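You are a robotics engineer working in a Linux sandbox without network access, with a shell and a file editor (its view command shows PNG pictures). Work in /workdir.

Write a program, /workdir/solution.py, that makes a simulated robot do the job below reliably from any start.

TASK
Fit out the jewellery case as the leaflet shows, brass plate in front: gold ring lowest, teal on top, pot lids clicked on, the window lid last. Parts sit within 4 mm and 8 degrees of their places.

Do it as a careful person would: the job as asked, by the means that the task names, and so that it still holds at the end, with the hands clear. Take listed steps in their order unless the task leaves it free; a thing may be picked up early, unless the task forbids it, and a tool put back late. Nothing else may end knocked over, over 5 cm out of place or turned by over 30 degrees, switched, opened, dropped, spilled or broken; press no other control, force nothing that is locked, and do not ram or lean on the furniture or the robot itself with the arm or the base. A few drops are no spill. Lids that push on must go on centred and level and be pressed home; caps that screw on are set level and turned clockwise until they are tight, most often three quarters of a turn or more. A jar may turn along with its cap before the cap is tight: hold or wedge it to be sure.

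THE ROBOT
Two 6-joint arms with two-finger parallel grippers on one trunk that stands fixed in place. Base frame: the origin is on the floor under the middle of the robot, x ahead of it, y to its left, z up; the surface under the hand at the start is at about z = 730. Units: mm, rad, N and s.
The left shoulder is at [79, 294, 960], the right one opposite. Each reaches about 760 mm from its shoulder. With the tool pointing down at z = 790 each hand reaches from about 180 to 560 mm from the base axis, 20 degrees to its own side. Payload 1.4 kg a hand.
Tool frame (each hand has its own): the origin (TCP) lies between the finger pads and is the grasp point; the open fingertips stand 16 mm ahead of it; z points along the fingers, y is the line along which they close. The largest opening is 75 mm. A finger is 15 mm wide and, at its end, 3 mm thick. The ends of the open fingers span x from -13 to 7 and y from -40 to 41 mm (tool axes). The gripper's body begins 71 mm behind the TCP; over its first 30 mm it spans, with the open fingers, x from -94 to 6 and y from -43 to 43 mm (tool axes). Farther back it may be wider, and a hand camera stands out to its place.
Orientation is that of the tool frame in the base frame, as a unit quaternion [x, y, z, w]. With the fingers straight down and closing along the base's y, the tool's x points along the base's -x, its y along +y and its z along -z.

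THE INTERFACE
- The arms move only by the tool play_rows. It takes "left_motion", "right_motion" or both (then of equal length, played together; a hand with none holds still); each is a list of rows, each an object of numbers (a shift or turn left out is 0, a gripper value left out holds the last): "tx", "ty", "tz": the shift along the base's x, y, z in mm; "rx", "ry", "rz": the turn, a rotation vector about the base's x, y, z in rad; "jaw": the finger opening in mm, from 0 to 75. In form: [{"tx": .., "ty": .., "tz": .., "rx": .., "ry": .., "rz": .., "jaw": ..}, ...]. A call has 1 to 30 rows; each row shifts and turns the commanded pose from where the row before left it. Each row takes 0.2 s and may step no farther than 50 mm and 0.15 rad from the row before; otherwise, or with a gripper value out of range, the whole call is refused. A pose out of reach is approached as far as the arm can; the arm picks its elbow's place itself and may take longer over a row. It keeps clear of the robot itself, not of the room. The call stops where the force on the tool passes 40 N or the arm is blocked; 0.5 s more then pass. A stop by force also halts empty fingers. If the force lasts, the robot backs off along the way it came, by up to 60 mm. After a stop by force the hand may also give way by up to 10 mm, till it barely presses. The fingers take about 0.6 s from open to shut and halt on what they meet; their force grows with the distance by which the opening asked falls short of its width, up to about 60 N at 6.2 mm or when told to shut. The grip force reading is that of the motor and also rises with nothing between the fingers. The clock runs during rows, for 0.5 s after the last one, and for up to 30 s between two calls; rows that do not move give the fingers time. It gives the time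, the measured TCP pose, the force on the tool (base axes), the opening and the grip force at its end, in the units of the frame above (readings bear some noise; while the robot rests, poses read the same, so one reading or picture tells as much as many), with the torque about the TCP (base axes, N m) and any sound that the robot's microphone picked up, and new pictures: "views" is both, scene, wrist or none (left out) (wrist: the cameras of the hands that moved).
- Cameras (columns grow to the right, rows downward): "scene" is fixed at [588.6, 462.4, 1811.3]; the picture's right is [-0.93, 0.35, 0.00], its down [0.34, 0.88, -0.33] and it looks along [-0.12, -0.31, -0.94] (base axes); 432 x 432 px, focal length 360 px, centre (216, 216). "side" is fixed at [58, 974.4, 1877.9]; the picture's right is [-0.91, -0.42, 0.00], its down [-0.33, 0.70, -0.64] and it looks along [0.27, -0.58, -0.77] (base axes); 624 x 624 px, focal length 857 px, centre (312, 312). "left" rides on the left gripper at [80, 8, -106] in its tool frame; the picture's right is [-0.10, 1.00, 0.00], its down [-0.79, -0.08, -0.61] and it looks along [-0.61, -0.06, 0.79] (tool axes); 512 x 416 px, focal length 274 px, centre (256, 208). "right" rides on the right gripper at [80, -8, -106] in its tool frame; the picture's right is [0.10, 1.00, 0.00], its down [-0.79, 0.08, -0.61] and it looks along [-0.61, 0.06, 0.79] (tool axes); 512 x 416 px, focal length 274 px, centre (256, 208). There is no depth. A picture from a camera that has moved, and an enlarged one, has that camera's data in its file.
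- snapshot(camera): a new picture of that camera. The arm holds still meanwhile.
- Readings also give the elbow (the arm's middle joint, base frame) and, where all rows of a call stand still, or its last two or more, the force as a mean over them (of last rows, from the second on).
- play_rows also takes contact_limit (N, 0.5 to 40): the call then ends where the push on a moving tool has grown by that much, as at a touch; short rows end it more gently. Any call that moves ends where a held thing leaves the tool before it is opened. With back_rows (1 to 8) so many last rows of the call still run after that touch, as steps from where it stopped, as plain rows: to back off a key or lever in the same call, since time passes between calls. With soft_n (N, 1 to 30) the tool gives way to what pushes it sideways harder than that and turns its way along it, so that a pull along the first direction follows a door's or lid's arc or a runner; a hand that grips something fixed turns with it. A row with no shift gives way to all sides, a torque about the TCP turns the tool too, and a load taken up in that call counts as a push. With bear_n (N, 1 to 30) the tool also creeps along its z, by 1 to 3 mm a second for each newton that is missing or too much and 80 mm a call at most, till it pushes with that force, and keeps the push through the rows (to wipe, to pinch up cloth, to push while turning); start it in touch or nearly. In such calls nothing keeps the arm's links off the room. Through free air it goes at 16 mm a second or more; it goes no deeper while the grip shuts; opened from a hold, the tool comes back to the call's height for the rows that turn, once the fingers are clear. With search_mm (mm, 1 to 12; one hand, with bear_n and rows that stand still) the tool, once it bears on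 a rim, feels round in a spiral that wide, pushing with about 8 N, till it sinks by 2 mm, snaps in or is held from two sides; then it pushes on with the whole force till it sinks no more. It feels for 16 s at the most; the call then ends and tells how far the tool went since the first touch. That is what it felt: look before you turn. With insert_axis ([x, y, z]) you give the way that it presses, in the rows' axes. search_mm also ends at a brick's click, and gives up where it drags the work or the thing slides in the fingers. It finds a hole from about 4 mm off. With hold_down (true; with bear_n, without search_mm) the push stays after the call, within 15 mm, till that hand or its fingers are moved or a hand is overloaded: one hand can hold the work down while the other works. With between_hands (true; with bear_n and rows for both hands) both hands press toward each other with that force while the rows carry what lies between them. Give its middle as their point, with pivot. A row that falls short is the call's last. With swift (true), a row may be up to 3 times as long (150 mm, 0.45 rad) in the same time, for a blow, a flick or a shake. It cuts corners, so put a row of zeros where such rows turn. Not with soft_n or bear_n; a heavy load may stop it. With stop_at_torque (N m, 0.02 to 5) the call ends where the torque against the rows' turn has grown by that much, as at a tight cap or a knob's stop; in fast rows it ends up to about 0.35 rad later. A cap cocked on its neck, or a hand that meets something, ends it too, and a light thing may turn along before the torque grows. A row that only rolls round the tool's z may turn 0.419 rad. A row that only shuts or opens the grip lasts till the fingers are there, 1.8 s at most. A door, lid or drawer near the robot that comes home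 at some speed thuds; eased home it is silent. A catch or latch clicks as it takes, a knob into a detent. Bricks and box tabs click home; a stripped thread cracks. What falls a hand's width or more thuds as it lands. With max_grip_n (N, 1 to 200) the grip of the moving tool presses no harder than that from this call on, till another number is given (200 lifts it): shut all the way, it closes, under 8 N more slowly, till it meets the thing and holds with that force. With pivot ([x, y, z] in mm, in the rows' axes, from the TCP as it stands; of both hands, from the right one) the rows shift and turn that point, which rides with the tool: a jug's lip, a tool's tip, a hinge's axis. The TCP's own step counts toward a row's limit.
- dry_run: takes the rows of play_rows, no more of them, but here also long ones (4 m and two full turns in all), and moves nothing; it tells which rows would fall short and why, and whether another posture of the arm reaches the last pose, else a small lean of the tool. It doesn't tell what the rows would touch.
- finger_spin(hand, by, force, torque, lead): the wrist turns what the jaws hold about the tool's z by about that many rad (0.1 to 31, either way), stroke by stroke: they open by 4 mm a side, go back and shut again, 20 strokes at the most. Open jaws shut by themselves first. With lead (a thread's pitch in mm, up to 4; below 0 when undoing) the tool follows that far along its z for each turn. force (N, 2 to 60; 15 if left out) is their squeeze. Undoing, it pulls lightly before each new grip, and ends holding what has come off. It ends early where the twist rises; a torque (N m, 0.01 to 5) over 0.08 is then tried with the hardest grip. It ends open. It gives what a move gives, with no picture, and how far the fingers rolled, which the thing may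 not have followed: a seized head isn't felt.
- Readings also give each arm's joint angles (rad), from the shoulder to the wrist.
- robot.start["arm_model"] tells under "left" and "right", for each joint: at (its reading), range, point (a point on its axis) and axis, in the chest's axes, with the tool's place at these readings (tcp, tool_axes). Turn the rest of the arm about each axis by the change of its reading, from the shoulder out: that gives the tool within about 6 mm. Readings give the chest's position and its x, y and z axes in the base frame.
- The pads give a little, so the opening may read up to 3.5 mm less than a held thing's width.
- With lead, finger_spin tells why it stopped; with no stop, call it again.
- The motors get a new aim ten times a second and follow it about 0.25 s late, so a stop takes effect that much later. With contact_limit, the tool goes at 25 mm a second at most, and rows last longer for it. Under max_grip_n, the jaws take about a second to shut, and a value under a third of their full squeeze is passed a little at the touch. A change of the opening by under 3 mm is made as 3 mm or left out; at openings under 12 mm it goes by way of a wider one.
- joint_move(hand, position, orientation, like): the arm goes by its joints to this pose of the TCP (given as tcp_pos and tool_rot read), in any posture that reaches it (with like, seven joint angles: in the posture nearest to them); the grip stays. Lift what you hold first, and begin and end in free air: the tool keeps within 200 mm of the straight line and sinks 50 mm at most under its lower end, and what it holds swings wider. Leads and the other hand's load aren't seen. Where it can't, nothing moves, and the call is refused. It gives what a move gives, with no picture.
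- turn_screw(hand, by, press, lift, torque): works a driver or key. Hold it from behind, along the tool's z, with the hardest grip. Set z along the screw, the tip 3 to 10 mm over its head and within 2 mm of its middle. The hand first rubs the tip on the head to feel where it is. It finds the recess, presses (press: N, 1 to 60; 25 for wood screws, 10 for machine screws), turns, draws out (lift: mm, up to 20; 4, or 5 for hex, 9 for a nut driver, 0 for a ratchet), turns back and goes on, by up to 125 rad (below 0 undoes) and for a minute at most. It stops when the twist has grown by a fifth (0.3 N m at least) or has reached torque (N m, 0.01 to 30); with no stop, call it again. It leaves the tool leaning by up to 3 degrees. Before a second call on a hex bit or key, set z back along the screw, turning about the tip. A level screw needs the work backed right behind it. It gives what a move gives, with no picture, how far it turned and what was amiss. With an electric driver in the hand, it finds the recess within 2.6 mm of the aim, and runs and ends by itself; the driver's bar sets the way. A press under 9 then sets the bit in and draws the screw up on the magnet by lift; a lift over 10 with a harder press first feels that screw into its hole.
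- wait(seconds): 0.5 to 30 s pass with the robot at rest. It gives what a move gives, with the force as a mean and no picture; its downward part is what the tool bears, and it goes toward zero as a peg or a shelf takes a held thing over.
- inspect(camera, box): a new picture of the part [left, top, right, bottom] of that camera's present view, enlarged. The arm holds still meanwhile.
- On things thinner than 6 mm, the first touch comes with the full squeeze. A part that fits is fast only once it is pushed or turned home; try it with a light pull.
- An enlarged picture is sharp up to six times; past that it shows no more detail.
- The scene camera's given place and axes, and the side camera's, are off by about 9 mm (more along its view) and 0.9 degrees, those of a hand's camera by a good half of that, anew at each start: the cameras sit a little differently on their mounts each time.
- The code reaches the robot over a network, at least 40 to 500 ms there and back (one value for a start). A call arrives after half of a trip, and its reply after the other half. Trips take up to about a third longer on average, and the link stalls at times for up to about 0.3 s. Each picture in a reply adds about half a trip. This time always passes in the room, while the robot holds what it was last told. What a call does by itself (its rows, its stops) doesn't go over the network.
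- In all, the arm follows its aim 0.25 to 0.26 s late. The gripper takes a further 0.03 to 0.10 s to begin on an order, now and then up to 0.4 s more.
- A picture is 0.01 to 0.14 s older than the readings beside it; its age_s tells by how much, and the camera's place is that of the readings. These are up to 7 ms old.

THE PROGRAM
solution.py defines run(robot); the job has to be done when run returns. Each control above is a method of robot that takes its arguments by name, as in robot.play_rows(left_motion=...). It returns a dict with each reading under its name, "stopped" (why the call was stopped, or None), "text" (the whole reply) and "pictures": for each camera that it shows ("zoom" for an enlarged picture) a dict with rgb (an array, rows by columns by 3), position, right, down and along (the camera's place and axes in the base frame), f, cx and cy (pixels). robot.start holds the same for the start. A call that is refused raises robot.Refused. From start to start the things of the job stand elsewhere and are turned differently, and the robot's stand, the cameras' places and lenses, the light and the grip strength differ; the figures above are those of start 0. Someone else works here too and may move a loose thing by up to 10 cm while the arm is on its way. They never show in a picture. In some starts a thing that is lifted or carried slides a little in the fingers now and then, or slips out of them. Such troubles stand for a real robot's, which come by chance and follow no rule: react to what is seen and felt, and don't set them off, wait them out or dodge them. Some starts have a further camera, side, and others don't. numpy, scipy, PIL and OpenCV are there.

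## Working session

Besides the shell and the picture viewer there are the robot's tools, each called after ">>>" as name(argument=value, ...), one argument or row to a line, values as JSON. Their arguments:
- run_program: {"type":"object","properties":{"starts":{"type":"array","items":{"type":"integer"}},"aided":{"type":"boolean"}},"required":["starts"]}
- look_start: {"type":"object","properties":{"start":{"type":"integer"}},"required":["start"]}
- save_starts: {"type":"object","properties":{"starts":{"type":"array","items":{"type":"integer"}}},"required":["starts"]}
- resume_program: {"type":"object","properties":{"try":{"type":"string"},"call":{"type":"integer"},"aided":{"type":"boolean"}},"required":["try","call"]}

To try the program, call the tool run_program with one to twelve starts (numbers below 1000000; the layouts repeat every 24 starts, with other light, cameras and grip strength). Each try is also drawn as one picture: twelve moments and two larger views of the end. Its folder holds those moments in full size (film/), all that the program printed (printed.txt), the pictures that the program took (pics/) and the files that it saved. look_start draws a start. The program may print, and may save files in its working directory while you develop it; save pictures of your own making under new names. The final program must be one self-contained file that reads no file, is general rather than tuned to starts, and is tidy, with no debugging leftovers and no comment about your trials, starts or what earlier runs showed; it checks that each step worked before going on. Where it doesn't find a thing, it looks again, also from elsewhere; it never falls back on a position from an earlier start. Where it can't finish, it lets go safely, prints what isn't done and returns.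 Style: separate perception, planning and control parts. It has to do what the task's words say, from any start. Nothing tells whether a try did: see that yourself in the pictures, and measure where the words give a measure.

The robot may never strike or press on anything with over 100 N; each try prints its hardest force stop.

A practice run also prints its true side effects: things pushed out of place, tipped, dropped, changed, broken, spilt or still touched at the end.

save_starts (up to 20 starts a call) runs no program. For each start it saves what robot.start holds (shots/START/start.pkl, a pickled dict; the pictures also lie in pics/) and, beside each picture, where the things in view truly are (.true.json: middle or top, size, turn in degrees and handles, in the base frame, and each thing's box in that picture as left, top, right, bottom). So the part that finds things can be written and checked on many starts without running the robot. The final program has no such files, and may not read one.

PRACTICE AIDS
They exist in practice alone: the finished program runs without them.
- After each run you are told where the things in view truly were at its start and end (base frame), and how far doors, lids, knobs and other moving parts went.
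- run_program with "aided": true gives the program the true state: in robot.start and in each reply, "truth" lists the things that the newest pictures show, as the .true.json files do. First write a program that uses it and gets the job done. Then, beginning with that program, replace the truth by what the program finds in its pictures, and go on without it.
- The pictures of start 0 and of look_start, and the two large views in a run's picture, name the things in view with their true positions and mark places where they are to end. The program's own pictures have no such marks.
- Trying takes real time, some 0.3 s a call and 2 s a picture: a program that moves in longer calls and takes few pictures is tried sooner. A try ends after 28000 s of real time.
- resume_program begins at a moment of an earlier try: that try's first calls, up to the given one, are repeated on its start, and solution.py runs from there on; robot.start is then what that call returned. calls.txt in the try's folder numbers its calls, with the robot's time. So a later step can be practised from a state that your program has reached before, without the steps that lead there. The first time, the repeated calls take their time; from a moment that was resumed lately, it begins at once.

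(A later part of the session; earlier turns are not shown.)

```bash
cd /workdir; cat src/12_things.py src/20_arm.py src/22_calib.py
```

```text
MAT = 736.0

# The case frame: x away from the brass plate, y to the left, z up from the underside.
INNER_X, INNER_Y, FLOOR, RIB_TOP, RIM = 77.0, 112.0, 6.0, 34.0, 55.7
CROSSING, CELL_X, CELL_Y = 38.17, 39.75, 76.33
POT_SEATS = {'white': (-CELL_X, CELL_Y), 'red': (-CELL_X, 0), 'green': (-CELL_X, -CELL_Y)}
POST_SEAT = (CELL_X, 0)
RACK_SLOTS = (40, 0, -40)


def _case():
    shape = Shape().rectangle(85, 120, 0).rectangle(85, 120, RIM)
    shape.rectangle(INNER_X, INNER_Y, FLOOR).rectangle(INNER_X, INNER_Y, RIM)
    shape.block((-85, -120, 0), (85, 120, FLOOR))
    for sign in (1, -1):
        shape.block((sign * INNER_X, -120, 0), (sign * 85, 120, RIM))
        shape.block((-85, sign * INNER_Y, 0), (85, sign * 120, RIM))
        for side in (1, -1):
            shape.line((side * 85, sign * 120, 0), (side * 85, sign * 120, RIM))
            shape.block((side * 3.1, sign * (INNER_Y - 3), 0), (side * 6.1, sign * INNER_Y, RIB_TOP))
            for y in (CROSSING, -CROSSING):
                shape.block((sign * (INNER_X - 3), y + side * 3.1, 0), (sign * INNER_X, y + side * 6.1, RIB_TOP))
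    for seat in [*POT_SEATS.values(), POST_SEAT]:
        shape.arc(np.r_[seat, 7.6], 24.4, radius=1.4)
    return shape


def _divider(half, notches, mouth):
    """A plate along x with notches that run from its middle height to the edge at the height mouth."""
    shape = Shape().block((-half, -2.5, 0), (half, 2.5, 34), edges=True)
    for x, y in itertools.product(notches, (2.5, -2.5)):
        shape.line((x - 3, y, mouth), (x - 3, y, 17), (x + 3, y, 17), (x + 3, y, mouth))
        shape.line((x + 1.2 * y, -2.5, mouth), (x + 1.2 * y, 2.5, mouth))
    return shape


def _rack():
    shape = Shape()
    for near, far in ((-60, -43.2), (-36.8, -3.2), (3.2, 36.8), (43.2, 60)):
        shape.block((near, -61, 0), (far, 61, 13.5), edges=True)
    return shape


def _roll():
    shape = Shape().block((-35.5, -10.5, 0), (35.5, 10.5, 25.5)).block((-35.5, -10.5, 2), (35.5, 10.5, 36), 10.5)
    shape.line((-35.5, 0, 25.5), (35.5, 0, 25.5), radius=10.5).rectangle(35.4, 10.4, 0.1)
    for sign in (1, -1):
        shape.arc(np.array([sign * 35.4, 0, 25.5]), 10.4, Y, Z, np.pi)
        for y in (10.4, -10.4):
            shape.line((sign * 35.4, y, 0), (sign * 35.4, y, 25.5))
    return shape


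def _window_lid():
    shape = Shape().rectangle(85, 120, 7).rectangle(85, 120, 15).rectangle(63.2, 98.2, 15)
    for sign in (1, -1):
        shape.block((sign * 85, -120, 7), (sign * 63.2, 120, 15)).block((-85, sign * 120, 7), (85, sign * 98.2, 15))
        shape.block((sign * 76, -111, 0), (sign * 70, 111, 7)).block((-76, sign * 111, 0), (76, sign * 105, 7))
    return shape.tube(0, 11.4, 27.3, 38.6).circle(11.3, 38.7).circle(11.3, 27.3).tube(0, 5.7, 14, 27.3)


CASE, RACK = _case(), _rack()

Grasp = namedtuple('Grasp', 'pose width cost')


def pinches(width, tips, yaw=0.0, cost=0.0):
    """Grasps from above at every lean, with the fingertips at each of the given points."""
    return [Grasp(shift(tip) @ tool_axes(yaw, lean) @ shift([-np.clip(10 * lean, -2, 2), 0, -Gripper.TIP]), width, cost)
            for tip in tips for lean in np.r_[np.arange(-30, 46, 7.5), 50, 55, 60] * DEG]


def pinches_round(width, centre, axes, cost):
    """Grasps of a middle point from all sides, closing along the y of the given axes."""
    return [Grasp(shift(centre) @ axes @ turn(Y * lean) @ turn(Z * flip) @ shift(-10 * Z), width, cost)
            for lean in np.arange(0, 360, 10) * DEG for flip in (0, np.pi)]


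def rocked(edge, degrees, cost):
    """Poses tipped either way over a lower edge along x, from which a thing falls back on its foot."""
    return [(turn(-X * sign * angle * DEG, np.array(edge) * [1, sign, 1]), cost * angle)
            for angle in degrees for sign in (1, -1)]


def raised(variants, heights):
    """The variants, and each of them let go from some mm higher."""
    return [(shift(Z * height) @ pose, cost + 0.25 * height) for pose, cost in variants for height in (0, *heights)]


UPRIGHT = [(np.eye(4), 0.0)]


class Kind:
    """A kind of part and how it is handled.

    order: into how many equal turns about z its symmetry divides.
    releases: poses, relative to its place, in which it may be let go, each with a cost.
    gates: heights at which it can catch on something, each with the axis along which it then has to give way.
    play: how well it has to be lined up there: along its x and y, and about z.
    feet: the points on which it catches.
    rests: the ways it may lie on the table.
    wobble: how far it may lean there.
    """

    def __init__(self, shape, order, grasps=(), gates=(), play=None, releases=UPRIGHT, rests=(np.eye(4),), wobble=0.02, squeeze=30, watched=False,
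                 feet=((0, 0, 0),)):
        self.shape, self.grasps, self.gates, self.play, self.releases = shape, grasps, gates, play, releases
        self.rests, self.wobble, self.squeeze, self.watched, self.round = rests, wobble, squeeze, watched, order > 2
        self.feet = np.array(feet, float)
        self.twins = np.array([turn(Z * 2 * np.pi * k / order) for k in range(order)])
        self.radius = norm(shape.ridges[:, :2], axis=1).max() + shape.ridges[:, 6].max() * (not self.round)

    @property
    def snug(self):
        """Whether the place itself guides the part over the last few mm."""
        return self not in (PILLOW, ROLL)

    @property
    def stride(self):
        """The length of the steps in which the part is lowered."""
        return 4.5 if self.watched or self is ROLL else 7.0

    @property
    def tolerance(self):
        """How exactly the part is to be lined up: along and about the axes of the base."""
        tilt = np.clip(0.7 / self.radius, 0.006, 0.02)
        return np.array([*self.play[:2], 1.0, tilt, tilt, min(self.play[2], 0.1)])


LONG_DIVIDER = Kind(_divider(111.5, [CROSSING, -CROSSING], 34), 2,
                    pinches(5, [(0, 0, 19)]) + pinches(5, [(x, 0, 19) for x in (18, -18)], cost=0.3)
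                    + pinches(5, [(x, 0, 19) for x in (58, -58)], cost=1.5),
                    [(49.7, 0), (28, 1)], (0.5, 0.5, 0.004),
                    UPRIGHT + [(shift(Z * (28 - 1 / (angle * DEG))) @ turn(X * sign * angle * DEG), angle)
                               for angle in (2.5, 4, 5.5, 7, 9) for sign in (1, -1)], squeeze=55, watched=True,
                    feet=[(110, 0, 0), (-110, 0, 0)])
SHORT_DIVIDER = Kind(_divider(76.5, [0], 0), 2, pinches(5, [(x, 0, 19) for x in (17, -17, 24, -24)]),
                     [(49.7, 0), (28, 1), (17, 0)], (0.5, 0.5, 0.005), squeeze=55, watched=True, feet=[(75, 0, 0), (-75, 0, 0)])
PILLOW = Kind(Shape().block((-31, -22, 0), (31, 22, 36.2), 10.4, edges=True), 2,
              pinches(44, [(0, 0, 16)]) + pinches(62, [(0, 0, 18)], np.pi / 2, cost=0.5)
              + pinches(44, [(-8, 0, 21)], cost=2) + pinches(62, [(0, -3, 21)], np.pi / 2, cost=2.5),
              [(49.7, 0)], (1.0, 1.0, 0.02), raised(UPRIGHT + rocked((0, 11.6, 10.4), (8, 16, 24), 0.08), (6, 12, 18)), wobble=0.08)
ROLL = Kind(_roll(), 2,
            pinches(21, [(0, 0, 18), (0, 0, 22)]) + pinches(21, [(x, 0, 20) for x in (12, -12)], cost=0.3)
            + pinches(21, [(-20, 0, 21)], cost=1.5) + pinches(71, [(0, -2, 23), (0, -2, 27)], np.pi / 2, cost=4)
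            + pinches_round(71, (0, 0, 17), turn(Z * np.pi / 2), 3) + pinches_round(36, (0, 0, 18), turn(X * np.pi / 2), 1),
            [(49.7, 0), (34, 0)], (0.7, 0.7, 0.012), raised(UPRIGHT + rocked((0, 10.5, 0), (8, 13, 18), 0.06), (4, 8, 12, 16)),
            (np.eye(4), shift([0, 18, 10.5]) @ turn(X * np.pi / 2)), 0.08)
POST = Kind(Shape().tube(0, 22, 0, 7.5).tube(0, 7.5, 7.5, 40).circle(21.9, 7.4).circle(21.9, 0.1).circle(7.5, 7.5).circle(4.4, 44),
            24, pinches(15, [(0, 0, 22)]), [(49.7, 0), (3, 0)], (0.7, 0.7, 9), rests=(np.eye(4), turn(X * 0.26)), wobble=0.08)
RING = Kind(Shape().tube(9, 12, 0.7, 8.3).circle(12, 8.3).circle(12, 0.7).circle(9, 8.3).circle(9, 0.7),
            24, pinches(24, [(0, 0, 2.8)]), [(37, 0)], (0.9, 0.9, 9), raised(UPRIGHT, (4, 8, 12)))
POT = Kind(Shape().tube(19, 22, 0, 32).tube(0, 21, 0, 3).circle(22, 31.8).circle(19, 31.8).circle(22, 0),
           24, pinches(44, [(0, 0, 16), (0, 0, 21)]), [(49.7, 0), (3, 0)], (0.7, 0.7, 9))
POT_LID = Kind(Shape().tube(0, 22, 6, 14).tube(0, 18.2, 0, 6).circle(22, 13.9).circle(22, 6).circle(18.1, 0.4).circle(6.6, 14),
               24, pinches(44, [(0, 0, 7.8)]), [(6, 0)], (0.5, 0.5, 9), watched=True)
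WINDOW_LID = Kind(_window_lid(), 2, [grasp for yaw in np.arange(12) * np.pi / 12 for grasp in pinches(22.8, [(0, 0, 26)], yaw)],
                  [(7, 0)], (0.6, 0.6, 0.004), squeeze=55, watched=True, feet=[(73, 0, 0), (-73, 0, 0), (0, 108, 0), (0, -108, 0)])


class Part:
    """One part: where it belongs in the case, and where it was last seen."""

    def __init__(self, name, kind, colour, place, onto=()):
        self.name, self.kind, self.shape, self.colour, self.place, self.onto = name, kind, kind.shape, colour, place, onto
        self.pose, self.failures = None, []
        self.inside = self.racked = False

    @property
    def body(self):
        return Body(self.shape, self.pose)


def leaflet_steps():
    """All parts, in the order in which the leaflet puts them in."""
    across = np.pi / 2
    parts = [Part('long divider', LONG_DIVIDER, 'pine', standing(0, 0, FLOOR, across))]
    parts += [Part('short divider', SHORT_DIVIDER, 'pine', standing(0, y, FLOOR)) for y in (-CROSSING, CROSSING)]
    post = Part('ring post', POST, 'black', standing(*POST_SEAT, FLOOR))
    parts += [Part('pillow', PILLOW, 'blue', standing(CELL_X, -CELL_Y, FLOOR, across)), post]
    parts += [Part('ring roll', ROLL, 'pink', standing(CELL_X, CELL_Y + y, FLOOR)) for y in (22, -21.3, 0.3)]
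    parts += [Part(f'{colour} ring', RING, colour, standing(*POST_SEAT, FLOOR + 7.5 + 9 * level), [post])
              for level, colour in enumerate(('gold', 'silver', 'teal'))]
    pots = [Part(f'{colour} pot', POT, colour, standing(*seat, FLOOR)) for colour, seat in list(POT_SEATS.items())[::-1]]
    parts += pots + [Part(f'{pot.name} lid', POT_LID, pot.colour, shift(26 * Z) @ pot.place, [pot]) for pot in pots]
    return parts + [Part('window lid', WINDOW_LID, 'walnut', standing(0, 0, RIM - 7))]


class Scene:
    """What is known of the table: the case, the parts, and what else must not be touched."""

    def __init__(self, case):
        self.case, self.table = case, case.copy()
        self.parts, self.rack = leaflet_steps(), None

    def add_rack(self, pose):
        self.rack = Body(RACK, pose)
        for part, x in zip(self.parts, RACK_SLOTS):
            part.pose, part.racked = pose @ standing(x, 0, 5, np.pi / 2), True

    def loaded_rack(self):
        """The rack and the dividers in it as one part."""
        back = inverse(self.rack.pose)
        shape = Assembly([Body(RACK, np.eye(4))] + [Body(part.shape, back @ part.pose) for part in self.parts if part.racked])
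        rack = Part('divider rack', Kind(shape, 1), 'pine', None)
        rack.pose = self.rack.pose
        return rack

    def move_rack(self, pose):
        for part in self.parts:
            if part.racked:
                part.pose = pose @ inverse(self.rack.pose) @ part.pose
        self.rack = Body(RACK, pose)

    def move_case(self, pose):
        """Put the case, with all that is in it, at a new pose."""
        for part in self.parts:
            if part.inside:
                part.pose = pose @ inverse(self.case) @ part.pose
        self.case = pose

    def within_case(self, pose):
        return (np.abs(apply(inverse(self.case), pose[:3, 3])[:2]) < (85, 120)).all()

    def bodies(self, but=None):
        known = [part.body for part in self.parts if part.pose is not None and part is not but]
        return [Body(CASE, self.case), *known, *filter(None, [self.rack])]

    def filled_case(self, but=None):
        """The case and its contents as one shape."""
        back = inverse(self.case)
        return Assembly([Body(CASE, np.eye(4))] + [Body(part.shape, back @ part.pose)
                                                   for part in self.parts if part.inside and part is not but])

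    def leaflet_room(self, points):
        """How far points are from the leaflet, which leans back on its stand behind the case."""
        x, y, z = np.moveaxis(apply(inverse(self.table), points), -1, 0)
        return np.max([0.88 * (138 + 0.5 * z - x), y - 265, -225 - y, z - 290], axis=0)

# ============================================================================ models of the arms

JOINTS = [0, 1, 3, 4, 5, 6]
STAND_TOP = 876.0


def _spin(axis, angles):
    """Rotation matrices about one coordinate axis for an array of angles."""
    i, j = (axis + 1) % 3, (axis + 2) % 3
    out = np.zeros(np.shape(angles) + (3, 3))
    out[..., axis, axis] = 1
    out[..., i, i] = out[..., j, j] = np.cos(angles)
    out[..., j, i] = np.sin(angles)
    out[..., i, j] = -out[..., j, i]
    return out


def stand_room(points):
    """How far points are from where the robot halts before its own stand: the top plate and the two pedestals on it."""
    x, y, z = np.moveaxis(points, -1, 0)
    plate = np.max([x - 163, z - STAND_TOP, np.abs(y) - 450], axis=0)
    return np.minimum(plate, np.maximum(np.hypot(x - 60, np.abs(y) - 300) - 75, z - 1060))


class Kinematics:
    """A yaw joint, three pitch joints, a side joint and a roll joint, solved in closed form.

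    Angles are counted right-handed from the pose with arm and tool pointing straight up.
    """

    ZERO = np.array([0, 0, 0, 0, np.pi / 2, 0])

    def __init__(self, start, side):
        model = start['arm_model'][side]
        points = np.array(model['point'])[JOINTS] + np.round(start['chest position'])
        axes = unit(np.array(model['axis'])[JOINTS])
        motion, at, along = np.eye(4), [], []
        for point, axis, angle in zip(points, axes, self.ZERO - np.array(model['at'])[JOINTS]):
            at.append(apply(motion, point))
            along.append(motion[:3, :3] @ axis)
            motion = motion @ turn(axis * angle, point)
        tcp = apply(motion, model['tcp'] + np.round(start['chest position']))
        wrist = np.r_[at[5][:2], at[4][2]]
        self.signs = np.sign(np.sum(along * np.array([Z, Y, Y, Y, X, Z]), axis=1))
        self.limits = np.sort(self.angles(np.array(model['range']).T), axis=0)
        self.base = np.r_[at[0][:2], at[1][2]]
        self.links = np.diff([self.base, at[1], at[2], at[3], wrist, tcp], axis=0) * [1, 0, 1]
        self.straight = -np.arctan2(self.links[2, 0], self.links[2, 2])

    def angles(self, readings):
        return (np.asarray(readings)[..., JOINTS] - self.ZERO) * self.signs

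    def chain(self, q):
        """The tool pose, a point on each joint axis, and the axes."""
        rotation, point, points, axes = np.eye(3), self.base, [], []
        for axis, angle, link in zip((2, 1, 1, 1, 0, 2), q, (0, 1, 2, 3, None, 4)):
            points.append(point)
            axes.append(rotation[:, axis])
            rotation = rotation @ _spin(axis, angle)
            if link is not None:
                point = point + rotation @ self.links[link]
        return frame(rotation, point), np.array(points), np.array(axes)

    def pose(self, q):
        return self.chain(q)[0]

    def jacobian(self, q, point=None):
        pose, points, axes = self.chain(q)
        point = pose[:3, 3] if point is None else point
        return np.vstack([np.cross(axes, point - points).T, axes.T])

    def solve(self, poses):
        """Elbow-up joint angles for one pose or many, and how far they are from any limit."""
        rotation = poses[..., :3, :3]
        wrist = poses[..., :3, 3] - rotation @ self.links[4] - self.base
        heading = np.arctan2(wrist[..., 1], wrist[..., 0])
        local = _spin(2, -heading) @ rotation
        pitch = np.arctan2(local[..., 0, 2], local[..., 2, 2]) % (2 * np.pi)
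        out = np.hypot(wrist[..., 0], wrist[..., 1]) - self.links[0, 0] - self.links[3, 2] * np.sin(pitch)
        up = wrist[..., 2] - self.links[3, 2] * np.cos(pitch)
        upper, fore = norm(self.links[1]), norm(self.links[2])
        cosine = (out ** 2 + up ** 2 - upper ** 2 - fore ** 2) / (2 * upper * fore)
        bend = np.arccos(np.clip(cosine, -1, 1))
        shoulder = np.arctan2(out, up) - np.arctan2(fore * np.sin(bend), upper + fore * np.cos(bend))
        elbow = bend + self.straight
        q = np.stack([heading, shoulder, elbow, pitch - shoulder - elbow,
                      -np.arcsin(np.clip(local[..., 1, 2], -1, 1)),
                      np.arctan2(local[..., 1, 0], local[..., 1, 1])], -1)
        room = np.minimum(q - self.limits[0], self.limits[1] - q).min(-1)
        return q, np.minimum(room, np.where(cosine < 1, bend - 0.2, 0.8 - cosine))

    def confined(self, q):
        """The nearest joint angles that the arm can be told to take."""
        low = self.limits[0].copy()
        low[2] = self.straight + 0.1
        return np.clip(q, low + 0.005, self.limits[1] - 0.005)

    def nearest(self, pose):
        """Joint angles for a pose; where it is out of reach, the tool leans as little as will bring it there."""
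        across = unit(np.cross(Z, pose[:3, 3] - self.base))
        q, room = self.solve(pose)
        if room < 0.03:
            leans = np.array(sorted(span(0.6, 0.01), key=abs))
            q, room = self.solve(np.array([turn(across * lean, pose[:3, 3]) @ pose for lean in leans]))
            q = q[np.argmax(np.minimum(room, 0.03) - 0.1 * np.abs(leans))]
        return self.confined(q)

    def limbs(self, q):
        """Balls, as centre and radius, that cover the arm and its hand."""
        pose, points, _ = self.chain(q)
        spine = np.vstack([np.linspace(a, b, 7) for a, b in itertools.pairwise(points[1:5])])
        return np.vstack([np.c_[spine, np.full(len(spine), 50)], np.pad(apply(pose, Gripper(75).skin()[::5]), ((0, 0), (0, 1)), constant_values=8)])

    def weight_torques(self, q):
        """Roughly what the arm's own weight puts on each joint, in N m."""
        pose, points, axes = self.chain(q)
        masses = [(1.3, points[1:3].mean(0), 2), (1.0, points[2:4].mean(0), 3), (0.6, points[3:5].mean(0), 4),
                  (0.25, apply(pose, [-44, 0, -130]), 5), (0.7, apply(pose, [-40, 0, -80]), 6)]
        torques = np.zeros(6)
        for mass, centre, carriers in masses:
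            lever = centre - points[:carriers]
            torques[:carriers] += 0.00981 * mass * (lever[:, 0] * axes[:carriers, 1] - lever[:, 1] * axes[:carriers, 0])
        return torques

    def motor_angles(self, reply, side):
        """The joint readings, sharpened by the finer readings of the tool and the elbow."""
        q = self.angles(reply[f'{side}_joint angles'])
        tool = frame(Rotation.from_quat(reply[f'{side}_tool_rot']).as_matrix(), reply[f'{side}_tcp_pos'])
        pose, points, _ = self.chain(q)
        rows = np.vstack([self.jacobian(q), self.jacobian(q, points[2])[:3] * [1, 1, 0, 0, 0, 0], np.eye(6)])
        misses = np.r_[difference(tool, pose), reply[f'{side}_elbow'] - points[2], np.zeros(6)]
        noise = np.repeat([0.12, 0.0009, 0.15, 0.0006], [3, 3, 3, 6])
        return q + np.linalg.lstsq(rows / noise[:, None], misses / noise, rcond=None)[0]


Sighting = namedtuple('Sighting', 'motor slack camera information')


class Calibration:
    """Where an arm's links and camera truly are, given what its motors read.

    Each joint has an offset, gives under the arm's weight, and has play; the camera sits a
    little off its place. All of these are fitted to sightings of the case and of the fingers.
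    """

    MEAN = np.array([[0] * 6, [0, 1.5e-3, 1.5e-3, 4e-3, 4e-3, 0], [3.2e-3, 1.5e-3, 1e-3, 1e-3, 3e-3, 1.7e-3], [0] * 6])
    SPREAD = np.array([[0.02, 0.02, 0.02, 0.05, 0.05, 0.05], [1e-6, 1e-3, 1.5e-3, 8e-3, 8e-3, 1e-6], [1e-3] * 6,
                       [4, 4, 4, 0.006, 0.006, 0.006]])

    def __init__(self, kinematics, start, side):
        picture = start['pictures'][side]
        axes = Rotation.from_matrix(np.array([picture['right'], picture['down'], picture['along']]).T)
        self.kinematics = kinematics
        self.nominal = inverse(kinematics.pose(kinematics.motor_angles(start, side))) @ frame(axes.as_matrix(), picture['position'])
        self.case_sightings, self.finger_sightings = [], []
        self.adopt(np.zeros(self.MEAN.size))

    def adopt(self, deviations):
        self.deviations = deviations
        self.offset, self.flex, self.play, seat = self.MEAN + self.SPREAD * deviations.reshape(self.MEAN.shape)
        self.mount = nudged(self.nominal, seat)

    def bias(self, q):
        return self.offset + self.flex * self.kinematics.weight_torques(q)

    def links(self, motor, slack):
        """The links' angles; slack tells, from -1 to 1, where in its play each motor stands."""
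        return motor + self.bias(motor) - self.play * slack

    def misses(self, case):
        """How far each sighting is from what this calibration predicts, in standard deviations."""
        out = []
        for sighting in self.case_sightings:
            camera = self.kinematics.pose(self.links(sighting.motor, sighting.slack)) @ self.mount
            out.append(sighting.information @ difference(inverse(case) @ camera @ inverse(sighting.camera), np.eye(4)))
        for sighting in self.finger_sightings:
            out.append(sighting.information @ difference(self.mount @ inverse(sighting.camera), np.eye(4)))
        return np.array(out).reshape(-1, 6)


def sighting_of(hand, view, fit, sigmas):
    """The camera's pose in the frame of a fitted shape, weighted for the fit and for further noise."""
    axes = np.kron(np.eye(2), fit.pose[:3, :3])
    spread = np.linalg.inv(axes.T @ fit.information @ axes + belief([30] * 3 + [0.2] * 3)) + np.diag(np.square(sigmas))
    weight = np.linalg.cholesky(np.linalg.inv(spread)).T
    return Sighting(hand.motor, hand.slack, inverse(fit.pose) @ view.camera, weight)


def calibrate(calibrations, case):
    """Fit the arms' calibrations and the level case's pose to all sightings; gives that pose."""
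    def unpack(x):
        for calibration, deviations in zip(calibrations, x[4:].reshape(len(calibrations), -1)):
            calibration.adopt(deviations)
        return standing(*x[:3], x[3] / 100)

    def residuals(x):
        pose = unpack(x)
        misses = np.vstack([calibration.misses(pose) for calibration in calibrations])
        softened = misses / (1 + np.sum(misses ** 2, axis=1, keepdims=True) / 60) ** 0.25
        return np.r_[softened.ravel(), x[4:], (x[2] - MAT) / 2]

    guess = np.r_[case[:3, 3], 100 * yaw_of(case), np.ravel([calibration.deviations for calibration in calibrations])]
    return unpack(least_squares(residuals, guess, max_nfev=8, ftol=1e-4).x)


class Friction:
    """How far each motor's aim must lead it for the joint to move; learnt from every free move."""

    # Per joint: lead in the direction of travel, steady sag, and the growth of both with the load.
    MEAN = np.array([[5, 0, 0, 0], [25, -4, 2, -1], [17, 0, 0, 0], [21, -2, 0, 0], [16, 0, 0, 0], [15, 0, 0, 0]]) / 1e3
    SPREAD = np.array([[2, 1.5, 0.1, 0.1], [5, 6, 1.2, 1.2], [4, 5, 0.1, 0.1], [4, 3, 5, 5], [4, 2, 0.1, 0.1], [3, 2, 0.1, 0.1]]) / 1e3
    NOISE = np.array([2, 4, 5, 4, 2, 2.5]) / 1e3
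    USUAL_LOAD = np.array([0, 10, 5.3, 0.3, 0, 0])

    def __init__(self, kinematics):
        self.kinematics = kinematics
        self.terms = self.MEAN.copy()
        self.spread = np.array([np.diag(row ** 2) for row in self.SPREAD])

    def _features(self, q, direction):
        load = self.kinematics.weight_torques(q) - self.USUAL_LOAD
        return np.c_[direction, np.ones(6), direction * load, load]

    def lead(self, q, direction):
        return np.sum(self.terms * self._features(q, direction), axis=1)

    def learn(self, q, direction, lead):
        for joint, features in enumerate(self._features(q, direction)):
            if direction[joint]:
                gain = self.spread[joint] @ features
                variance = features @ gain + self.NOISE[joint] ** 2
                surprise = np.clip(lead[joint] - features @ self.terms[joint], *(2 * np.sqrt(variance) * np.array([-1, 1])))
                self.terms[joint] += gain * surprise / variance
                self.spread[joint] += np.diag(self.SPREAD[joint] ** 2) / 300 - np.outer(gain, gain) / variance
```

```bash
cd /workdir; cat src/30_view.py src/40_survey.py
```

```text
# ============================================================================ perception

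Outline = namedtuple('Outline', 'points pixels normals index')
Fit = namedtuple('Fit', 'pose support count information')

OPPONENT = np.array([[0.33, 0.34, 0.33], [0.8, -0.8, 0], [0.35, 0.35, -0.7]], np.float32)

# Hue in degrees, how far it may be off, and the ranges of saturation and of brightness.
COLOURS = {'pink': (-27, 17, (0.22, 0.85), (0.15, 2)), 'blue': (226, 20, (0.36, 2), (0.1, 2)),
           'red': (0, 12, (0.38, 2), (0.08, 2)), 'green': (150, 26, (0.3, 2), (0.08, 2)),
           'gold': (42, 20, (0.3, 2), (0.05, 2)), 'teal': (188, 20, (0.3, 2), (0.1, 2)),
           'white': (0, 999, (-1, 0.22), (0.45, 2)), 'silver': (0, 999, (-1, 0.27), (-1, 2)),
           'black': (0, 999, (-1, 0.4), (-1, 0.52)), 'pine': (41, 22, (0.15, 2), (0.2, 2)),
           'walnut': (13, 16, (0.22, 2), (0.08, 2))}


def _edge_weight(contrast):
    return contrast ** 2 / (contrast ** 2 + 0.05 ** 2)


class View:
    """One picture, the pose of its camera, and the hands that are in its foreground."""

    def __init__(self, picture, camera, hands=()):
        self.rgb, self.camera, self.hands = picture['rgb'], camera, list(hands)
        self.focal, self.centre = picture['f'], np.array([picture['cx'], picture['cy']]) - 0.5
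        self.size = np.array(self.rgb.shape[1::-1])
        self.channels = self.rgb.astype(np.float32) @ OPPONENT.T
        self._edge_maps, self._colour_maps = {}, {}

    def project(self, points):
        local = apply(inverse(self.camera), points)
        return self.focal * local[..., :2] / np.maximum(local[..., 2:], 1.0) + self.centre

    def sees(self, points, others=(), border=5):
        """Which points are in the picture and not hidden by the hands or other bodies."""
        pixels = self.project(points)
        seen = ((pixels > border) & (pixels < self.size - border - 1)).all(-1)
        for body in [*others, *self.hands]:
            seen[seen] = ~body.hides(points[seen], self.camera[:3, 3])
        return seen

    def move(self, motion):
        """Correct the place of the camera and of the hands."""
        self.camera, self.hands = motion @ self.camera, [Body(hand.shape, motion @ hand.pose) for hand in self.hands]

    def scale(self, points):
        """Pixels to the mm at these points."""
        return self.focal / norm(points - self.camera[:3, 3], axis=-1)

    def likeness(self, colour, points):
        """How well the picture matches a named colour at each point, from 0 to 1."""
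        if colour not in self._colour_maps:
            hue, *levels = cv2.split(cv2.cvtColor(self.rgb.astype(np.float32) / 255, cv2.COLOR_RGB2HSV))
            middle, spread, *ranges = COLOURS[colour]
            match = np.exp(-(wrap(hue - middle, 360) / spread) ** 4)
            for level, (low, high) in zip(levels, ranges):
                match *= np.clip(np.minimum(level - low, high - level) / 0.12 + 0.5, 0, 1)
            self._colour_maps[colour] = np.pad(match[1:-1, 1:-1], 1)
        column, row = np.moveaxis(self.project(points).round().clip(0, self.size - 1).astype(int), -1, 0)
        return self._colour_maps[colour][row, column]

    def outline(self, shape, pose, others=(), spacing=4.0):
        """Evenly spread points on the edges that a shape would show at a pose."""
        spine, along, radius = apply(pose, shape.ridges[:, :3]), shape.ridges[:, 3:6] @ pose[:3, :3].T, shape.ridges[:, 6:]
        index = np.r_[np.arange(len(spine)), np.flatnonzero(radius)]
        sign = np.where(np.arange(len(index)) < len(spine), 1, -1)[:, None]
        spine, along, radius = spine[index], along[index], radius[index]
        sight = self.camera[:3, 3] - spine
        across = np.cross(sight, along)
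        sine = np.minimum(radius / (norm(across, axis=1, keepdims=True) + 1e-9), 1)
        points = spine + radius * (sign * unit(across) * np.sqrt(1 - sine ** 2) + np.cross(along, unit(across)) * sine)
        pixels = self.project(points)
        heading = unit(self.project(points + 0.1 * along) - pixels)
        cells = pixels // spacing @ [4, 4000] + np.arctan2(heading[:, 1], heading[:, 0]) % np.pi // 0.8
        keep = np.flatnonzero(norm(across, axis=1) > 0.2 * norm(sight, axis=1))
        keep = keep[self.sees(points[keep], [Body(shape, pose), *others])]
        keep = keep[np.unique(cells[keep], return_index=True)[1]]
        return Outline(points[keep], pixels[keep], heading[keep, ::-1] * [-1, 1], index[keep])

    def edges_near(self, pixels, normals, reach):
        """The four clearest edges on a line through each pixel: their offsets and weights."""
        steps = np.arange(-reach - 3, reach + 3.01, 0.5)
        profile = 0
        for aside in (-1.5, 0, 1.5):
            at = (pixels + aside * normals[:, ::-1] * [-1, 1])[:, None] + steps[:, None] * normals[:, None]
            profile += cv2.remap(self.channels, at.astype(np.float32), None, cv2.INTER_CUBIC,
                                 borderMode=cv2.BORDER_REPLICATE) / 3
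        slope = 2 * norm(gaussian_filter1d(profile, 1.2, axis=1, order=1), axis=2)
        contrast = slope / (gaussian_filter1d(profile[..., 0], 3, axis=1) + 25)
        peaks = np.zeros(slope.shape, bool)
        peaks[:, 5:-5] = (slope[:, 5:-5] >= slope[:, 4:-6]) & (slope[:, 5:-5] > slope[:, 6:-4])
        contrast *= peaks & (contrast > 0.015)
        row, best = np.arange(len(slope))[:, None], np.argsort(-contrast, axis=1)[:, :4].clip(1, len(steps) - 2)
        before, top, after = (slope[row, best + k] for k in (-1, 0, 1))
        fraction = ((before - after) / np.minimum(before - 2 * top + after, -1e-6)).clip(-1, 1)
        return steps[best] + fraction / 4, _edge_weight(contrast[row, best])

    def sensitivity(self, points, normals, pivot):
        """How far outline points move along their normals when the body is nudged about a pivot."""
        local = apply(inverse(self.camera), points)
        depth = local[:, 2:]
        pull = np.c_[normals, -np.sum(normals * local[:, :2], axis=1, keepdims=True) / depth] * self.focal / depth
        pull = pull @ self.camera[:3, :3].T
        return np.c_[pull, np.cross(points - pivot, pull)]

    def edge_maps(self, blur):
        """For eight directions, how clearly an edge faces that way at each pixel."""
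        if blur not in self._edge_maps:
            smooth = cv2.GaussianBlur(self.channels, (0, 0), blur)
            dx, dy = cv2.Sobel(smooth, -1, 1, 0) / 8, cv2.Sobel(smooth, -1, 0, 1) / 8
            slopes = np.array([norm(dx * np.cos(a) + dy * np.sin(a), axis=2) for a in np.arange(8) * np.pi / 8])
            clear = np.tanh((slopes - np.roll(slopes, 4, axis=0)) * blur / (smooth[..., 0] + 25) / 0.07)
            clear[:, [0, -1]] = clear[:, :, [0, -1]] = 0
            self._edge_maps[blur] = np.maximum(clear, -0.3).astype(np.float32)
        return self._edge_maps[blur]

    def match(self, outline, offsets, blur):
        """How well the outline lies on edges when it is shifted by each of the offsets."""
        points = apply(inverse(self.camera), outline.points).astype(np.float32)
        moves = (offsets @ self.camera[:3, :3]).astype(np.float32)
        scale = np.float32(self.focal) / np.maximum(points[:, 2] + moves[:, 2:], 1)
        column, row = (np.clip((points[:, k] + moves[:, k, None]) * scale + np.float32(self.centre[k] + 0.5),
                               0, int(self.size[k] - 1)).astype(np.int32) for k in (0, 1))
        direction = (np.arctan2(outline.normals[:, 1], outline.normals[:, 0]) * 8 / np.pi).round().astype(int) % 8
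        return self.edge_maps(blur)[direction, row, column].sum(1)


def belief(sigmas, pose=np.eye(4)):
    """The information matrix of a pose that is known to within sigmas along and about the axes of a frame."""
    axes = np.kron(np.eye(2), pose[:3, :3])
    return axes @ np.diag(np.array(sigmas, float) ** -2) @ axes.T


def refine(views, shape, pose, prior, others=(), expected=None, reaches=(7, 4, 3, 2.5)):
    """Pull a shape's outline onto the edges in some pictures, held toward the expected pose by a prior.

    The reaches tell how many pixels away an edge is sought in each round.
    """
    expected = pose if expected is None else expected
    for reach in reaches:
        outlines = [(view, view.outline(shape, pose, others)) for view in views]
        pieces = [(*view.edges_near(outline.pixels, outline.normals, reach), view.sensitivity(outline.points, outline.normals, pose[:3, 3]))
                  for view, outline in outlines if len(outline.points) >= 8]
        if not pieces:
            return Fit(pose, 0.0, 0, np.zeros((6, 6)))
        offsets, weights, rows = map(np.vstack, zip(*pieces))
        sigma, step, back = reach / 2 - 0.55, np.zeros(6), difference(expected, pose)
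        for _ in range(8):
            agreement = weights * np.exp(-0.5 * ((offsets - (rows @ step)[:, None]) / sigma) ** 2)
            share = agreement / (agreement.sum(1, keepdims=True) + 0.15)
            information = rows.T @ (rows * share.sum(1, keepdims=True)) / (2 * sigma) ** 2
            step = np.linalg.solve(information + prior, rows.T @ (share * offsets).sum(1) / (2 * sigma) ** 2 + prior @ back)
        pose = nudged(pose, step)
    return Fit(pose, agreement.max(1).mean(), len(rows), information)


def sweep(views, shape, poses, offsets, step, others=(), keep=3):
    """The best few distinct combinations of the given poses and of offsets that are a step apart, with their scores."""
    found = []
    for pose in poses:
        outlines = [view.outline(shape, pose, others, spacing=5.0) for view in views]
        scores = sum(view.match(outline, offsets, max(1.5, round(0.9 * step * view.scale(pose[:3, 3])))) for view, outline in zip(views, outlines))
        scores /= sum(len(outline.points) for outline in outlines) + 12
        for _ in range(keep):
            best = scores.argmax()
            found.append((scores[best], shift(offsets[best]) @ pose))
            scores[norm(offsets - offsets[best], axis=1) < 3 * step] = -1
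    return sorted(found, key=lambda item: -item[0])[:keep]


def settle(views, shape, poses, offsets, step, prior, others=(), keep=3):
    """Fits of a shape, refined from the likeliest of the given poses and offsets."""
    found = sweep(views, shape, poses, offsets, step, others, keep)
    pixels = step * max(view.scale(poses[0][:3, 3]) for view in views)
    reaches = [reach for reach in (16, 10, 6) if reach < 4 * pixels] + [4, 3, 2.5]
    return [refine(views, shape, pose, prior, others, reaches=reaches) for score, pose in found if score >= found[0][0] - 0.15 * abs(found[0][0])]

def find_fingers(view, hand):
    """The fit of the open fingers in the hand's own picture."""
    shape, tool = Gripper(hand.gap).edges(), hand.pose
    bare = View(hand.picture, view.camera)
    offsets = grid(span(9, 1), span(9, 1), span(12, 3)) @ view.camera[:3, :3].T
    scores = bare.match(bare.outline(shape, tool), offsets, 1.5)
    prior = belief([5, 5, 5, 0.008, 0.008, 0.008])
    return refine([bare], shape, shift(offsets[scores.argmax()]) @ tool, prior, expected=tool)


def find_case(view, guess, reach, swing):
    """The fit of the empty case near a guess, in a picture whose camera may be some degrees off."""
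    tile = min(reach, 60)
    poses = [shift([x, y, 0]) @ guess @ turn(Z * yaw)
             for x, y in grid(*[span(reach, 2 * tile)] * 2) for yaw in span(swing, 0.05)]
    found = sweep([view], CASE, poses, grid(span(tile, 3), span(tile, 3), [0]), 3, keep=6)
    prior = belief([40, 40, 25, 0.1, 0.1, 0.1])
    fits = [refine([view], CASE, pose, prior, reaches=(12, 9, 6, 4, 3, 2.5)) for _, pose in found]
    return max(fits, key=lambda fit: fit.support * fit.count / (fit.count + 60))



def appraise(view, part, fit, others):
    """How surely a fitted pose is that of the part, by its edges and its colour, from 0 to 1."""
    core = apply(fit.pose, part.shape.core)
    seen = view.sees(core, others, border=1)
    if seen.sum() < 5:
        return 0.0
    colour = view.likeness(part.colour, core[seen]).mean()
    return fit.support * fit.count / (fit.count + 8) * min(1.0, colour / 0.7)


def locate(view, part, guess, reach, others, swing=0.0):
    """The best fit of a part that rests within so many mm and rad of a guess, and its score."""
    scale, size = view.scale(guess[:3, 3]), part.kind.radius
    step = max(1.5 / scale, reach / 14)
    centre = apply(guess, part.shape.core.mean(0))
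    poses = [turn(Z * yaw, centre) @ guess for yaw in span(swing * (not part.kind.round or tilt_of(guess) > 0.15), 2.5 * step / size)]
    prior = belief([10, 10, 4, part.kind.wobble, part.kind.wobble, 0.15])
    fits = settle([view], part.shape, poses, grid(span(reach, step), span(reach, step), span(4, 4)), step, prior, others)
    return max(((appraise(view, part, fit, others), fit) for fit in fits), key=lambda item: item[0])


def view_worth(views, points, others):
    """How well each view shows each group of points."""
    return np.array([view.sees(points.reshape(-1, 3), others).reshape(points.shape[:2]).mean(1) ** 3 * view.scale(points.mean(1))
                     for view in views])


def hunches(views, part, area, swing, others):
    """Poses, best first, at which edges and colour suggest a part in an area (pose, half sizes) of the table."""
    kind, (middle, halves) = part.kind, area
    tile, step = np.clip(kind.radius, 40, 100), np.clip(kind.radius / 15, 2, 4)
    spots = apply(middle, grid(span(halves[0] + tile / 2, tile), span(halves[1] + tile / 2, tile), [0]))
    worth = view_worth(views, spots[:, None] + grid(span(tile / 2, tile / 2), span(tile / 2, tile / 2), [15]), others)
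    yaws = span(swing, min(2.5 * step / kind.radius, 0.6))
    attitudes = np.array([standing(0, 0, 0, yaw_of(middle) + yaw) @ rest for rest in kind.rests for yaw in yaws
                          if tilt_of(rest) > 0.1 or abs(yaw) <= np.pi / len(kind.twins)])
    cores = apply(attitudes, part.shape.core[:24])
    coarse, fine = (grid(span(tile / 2, each), span(tile / 2, each), [0]) for each in (min(10, kind.radius / 3), step))
    found = []
    for spot, worths in zip(spots, worth.T):
        for view in [views[k] for k in np.argsort(-worths)[:2] if worths[k] > 0.2]:
            if view.likeness(part.colour, spot + coarse + cores[0, :4, None]).max() < 0.5:
                continue
            colours = view.likeness(part.colour, spot + cores[:, None] + coarse[:, None]).mean(2).max(1)
            for k in np.flatnonzero(colours > max(0.4, 0.8 * colours.max())):
                outline = view.outline(part.shape, shift(spot) @ attitudes[k], spacing=5.0)
                scores = (view.match(outline, fine, max(1, round(step * view.scale(spot)))) / (len(outline.points) + 12)
                          * np.minimum(view.likeness(part.colour, spot + cores[k] + fine[:, None]).mean(1) / 0.7, 1))
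                found.append((scores.max(), shift(spot + fine[scores.argmax()]) @ attitudes[k]))
    return [pose for score, pose in sorted(found, key=lambda item: -item[0]) if score > 0.1]


def overlap(part, pose, bodies):
    """The share of a part at a pose that would be inside other bodies."""
    core = apply(pose, part.shape.core)
    return max([np.mean(body.distance(core, 2) < 0.5) for body in bodies], default=0)


def candidates(views, part, area, swing, others, count):
    """Scores and poses of the likeliest finds of a part, each tested in the views that show it best."""
    tried, found = [], []
    for pose in hunches(views, part, area, swing, others):
        rivals = [other for other in tried if norm(apply(other, part.shape.core.mean(0)) - apply(pose, part.shape.core.mean(0))) < 20]
        if len(tried) >= count or len(rivals) >= len(part.kind.rests) or any(abs(tilt_of(other) - tilt_of(pose)) < 0.5 for other in rivals):
            continue
        tried.append(pose)
        worths = view_worth(views, apply(pose, part.shape.core[None, :30]), others)[:, 0]
        best = [k for k in np.argsort(-worths)[:3] if worths[k] > max(0.2, 0.4 * worths.max())]
        results = [locate(views[k], part, pose, 10, others, 3 / part.kind.radius) for k in best]
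        if results:
            scores = np.array([score for score, _ in results])
            found.append(((scores.max() + scores.mean()) / 2, results[(scores * worths[best] ** 0.3).argmax()][1].pose))
    return found


def find_parts(views, scene, parts, area, swing=np.pi):
    """Give those of the parts a pose that the views show in an area of the table; returns the others."""
    for part in parts:
        part.pose = None
    others, finds = [Body(CASE, scene.case)], []
    for _, alike in itertools.groupby(parts, lambda part: (part.kind, part.colour)):
        alike = list(alike)
        finds += [(score, pose, alike) for score, pose in candidates(views, alike[0], area, swing, others, 2 + 2 * len(alike) * len(alike[0].kind.rests))]
    for score, pose, alike in sorted(finds, key=lambda item: -item[0]):
        if alike: log('  find', alike[0].name, round(score * 100), pose[:3, 3], round(tilt_of(pose) / DEG)) #dev
        if alike and score > 0.42 and overlap(alike[0], pose, scene.bodies()) < 0.2 and not scene.within_case(pose):
            alike.pop(0).pose = pose
    return [part for part in parts if part.pose is None]


def fit_case(views, scene, others=(), but=None, reach=12):
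    """The fit of the case with its contents, within so many mm of where it was last seen."""
    shape, prior = scene.filled_case(but), belief([8, 8, 6, 0.015, 0.015, 0.03])
    poses = [scene.case @ turn(Z * yaw) for yaw in span(reach / 400, 0.03)]
    fits = settle(views[:1], shape, poses, grid(span(reach, 1.5), span(reach, 1.5), span(min(reach, 6), 3)), 1.5, prior, others, keep=2)
    best = max(fits, key=lambda fit: fit.support)
    return refine(views, shape, best.pose, prior, others, reaches=(3.5, 2.5)) if len(views) > 1 else best


def fit_seated(views, part, others):
    """The fit of a part in the case, at its last pose or else aside of it or higher up, and its score."""
    prior, results = belief([6, 6, 3, 0.1, 0.1, 0.1]), []
    for reach, heights, step in ((4, [0, 3], 1.0), (14, np.arange(0, 37, 3), 1.5)):
        poses = [part.pose @ turn(Z * yaw) for yaw in span(0.02 * reach * (not part.kind.round), 2.5 * step / part.kind.radius)]
        fits = settle(views, part.shape, poses, grid(span(reach, step), span(reach, step), heights), step, prior, others)
        results += [(max(appraise(view, part, fit, others) for view in views), fit) for fit in fits]
        if max(score for score, _ in results) > 0.5:
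            break
    return max(results, key=lambda item: item[0])


def fit_load(views, part, tool, guess, others, slide):
    """The fit of a held part that may have slid by some mm between the pads, and its score."""
    poses = [turn(tool[:3, 1] * angle, tool[:3, 3]) @ guess for angle in span(slide / 35, 2.0 / part.kind.radius)]
    prior = belief([2.5, 0.5, 2.5, 0.015, 0.06, 0.02], tool)
    fits = [refine(views, part.shape, guess, prior, others, reaches=(6, 4, 3, 2.5))]
    fits += settle(views, part.shape, poses, grid(span(slide, 1), [0], span(slide, 1)) @ tool[:3, :3].T, 1, prior, others, keep=2)
    best = int(np.argmax([fit.support + 0.02 * (fit is fits[0]) for fit in fits]))
    return max(appraise(view, part, fits[best], others) for view in views), fits[best]
```

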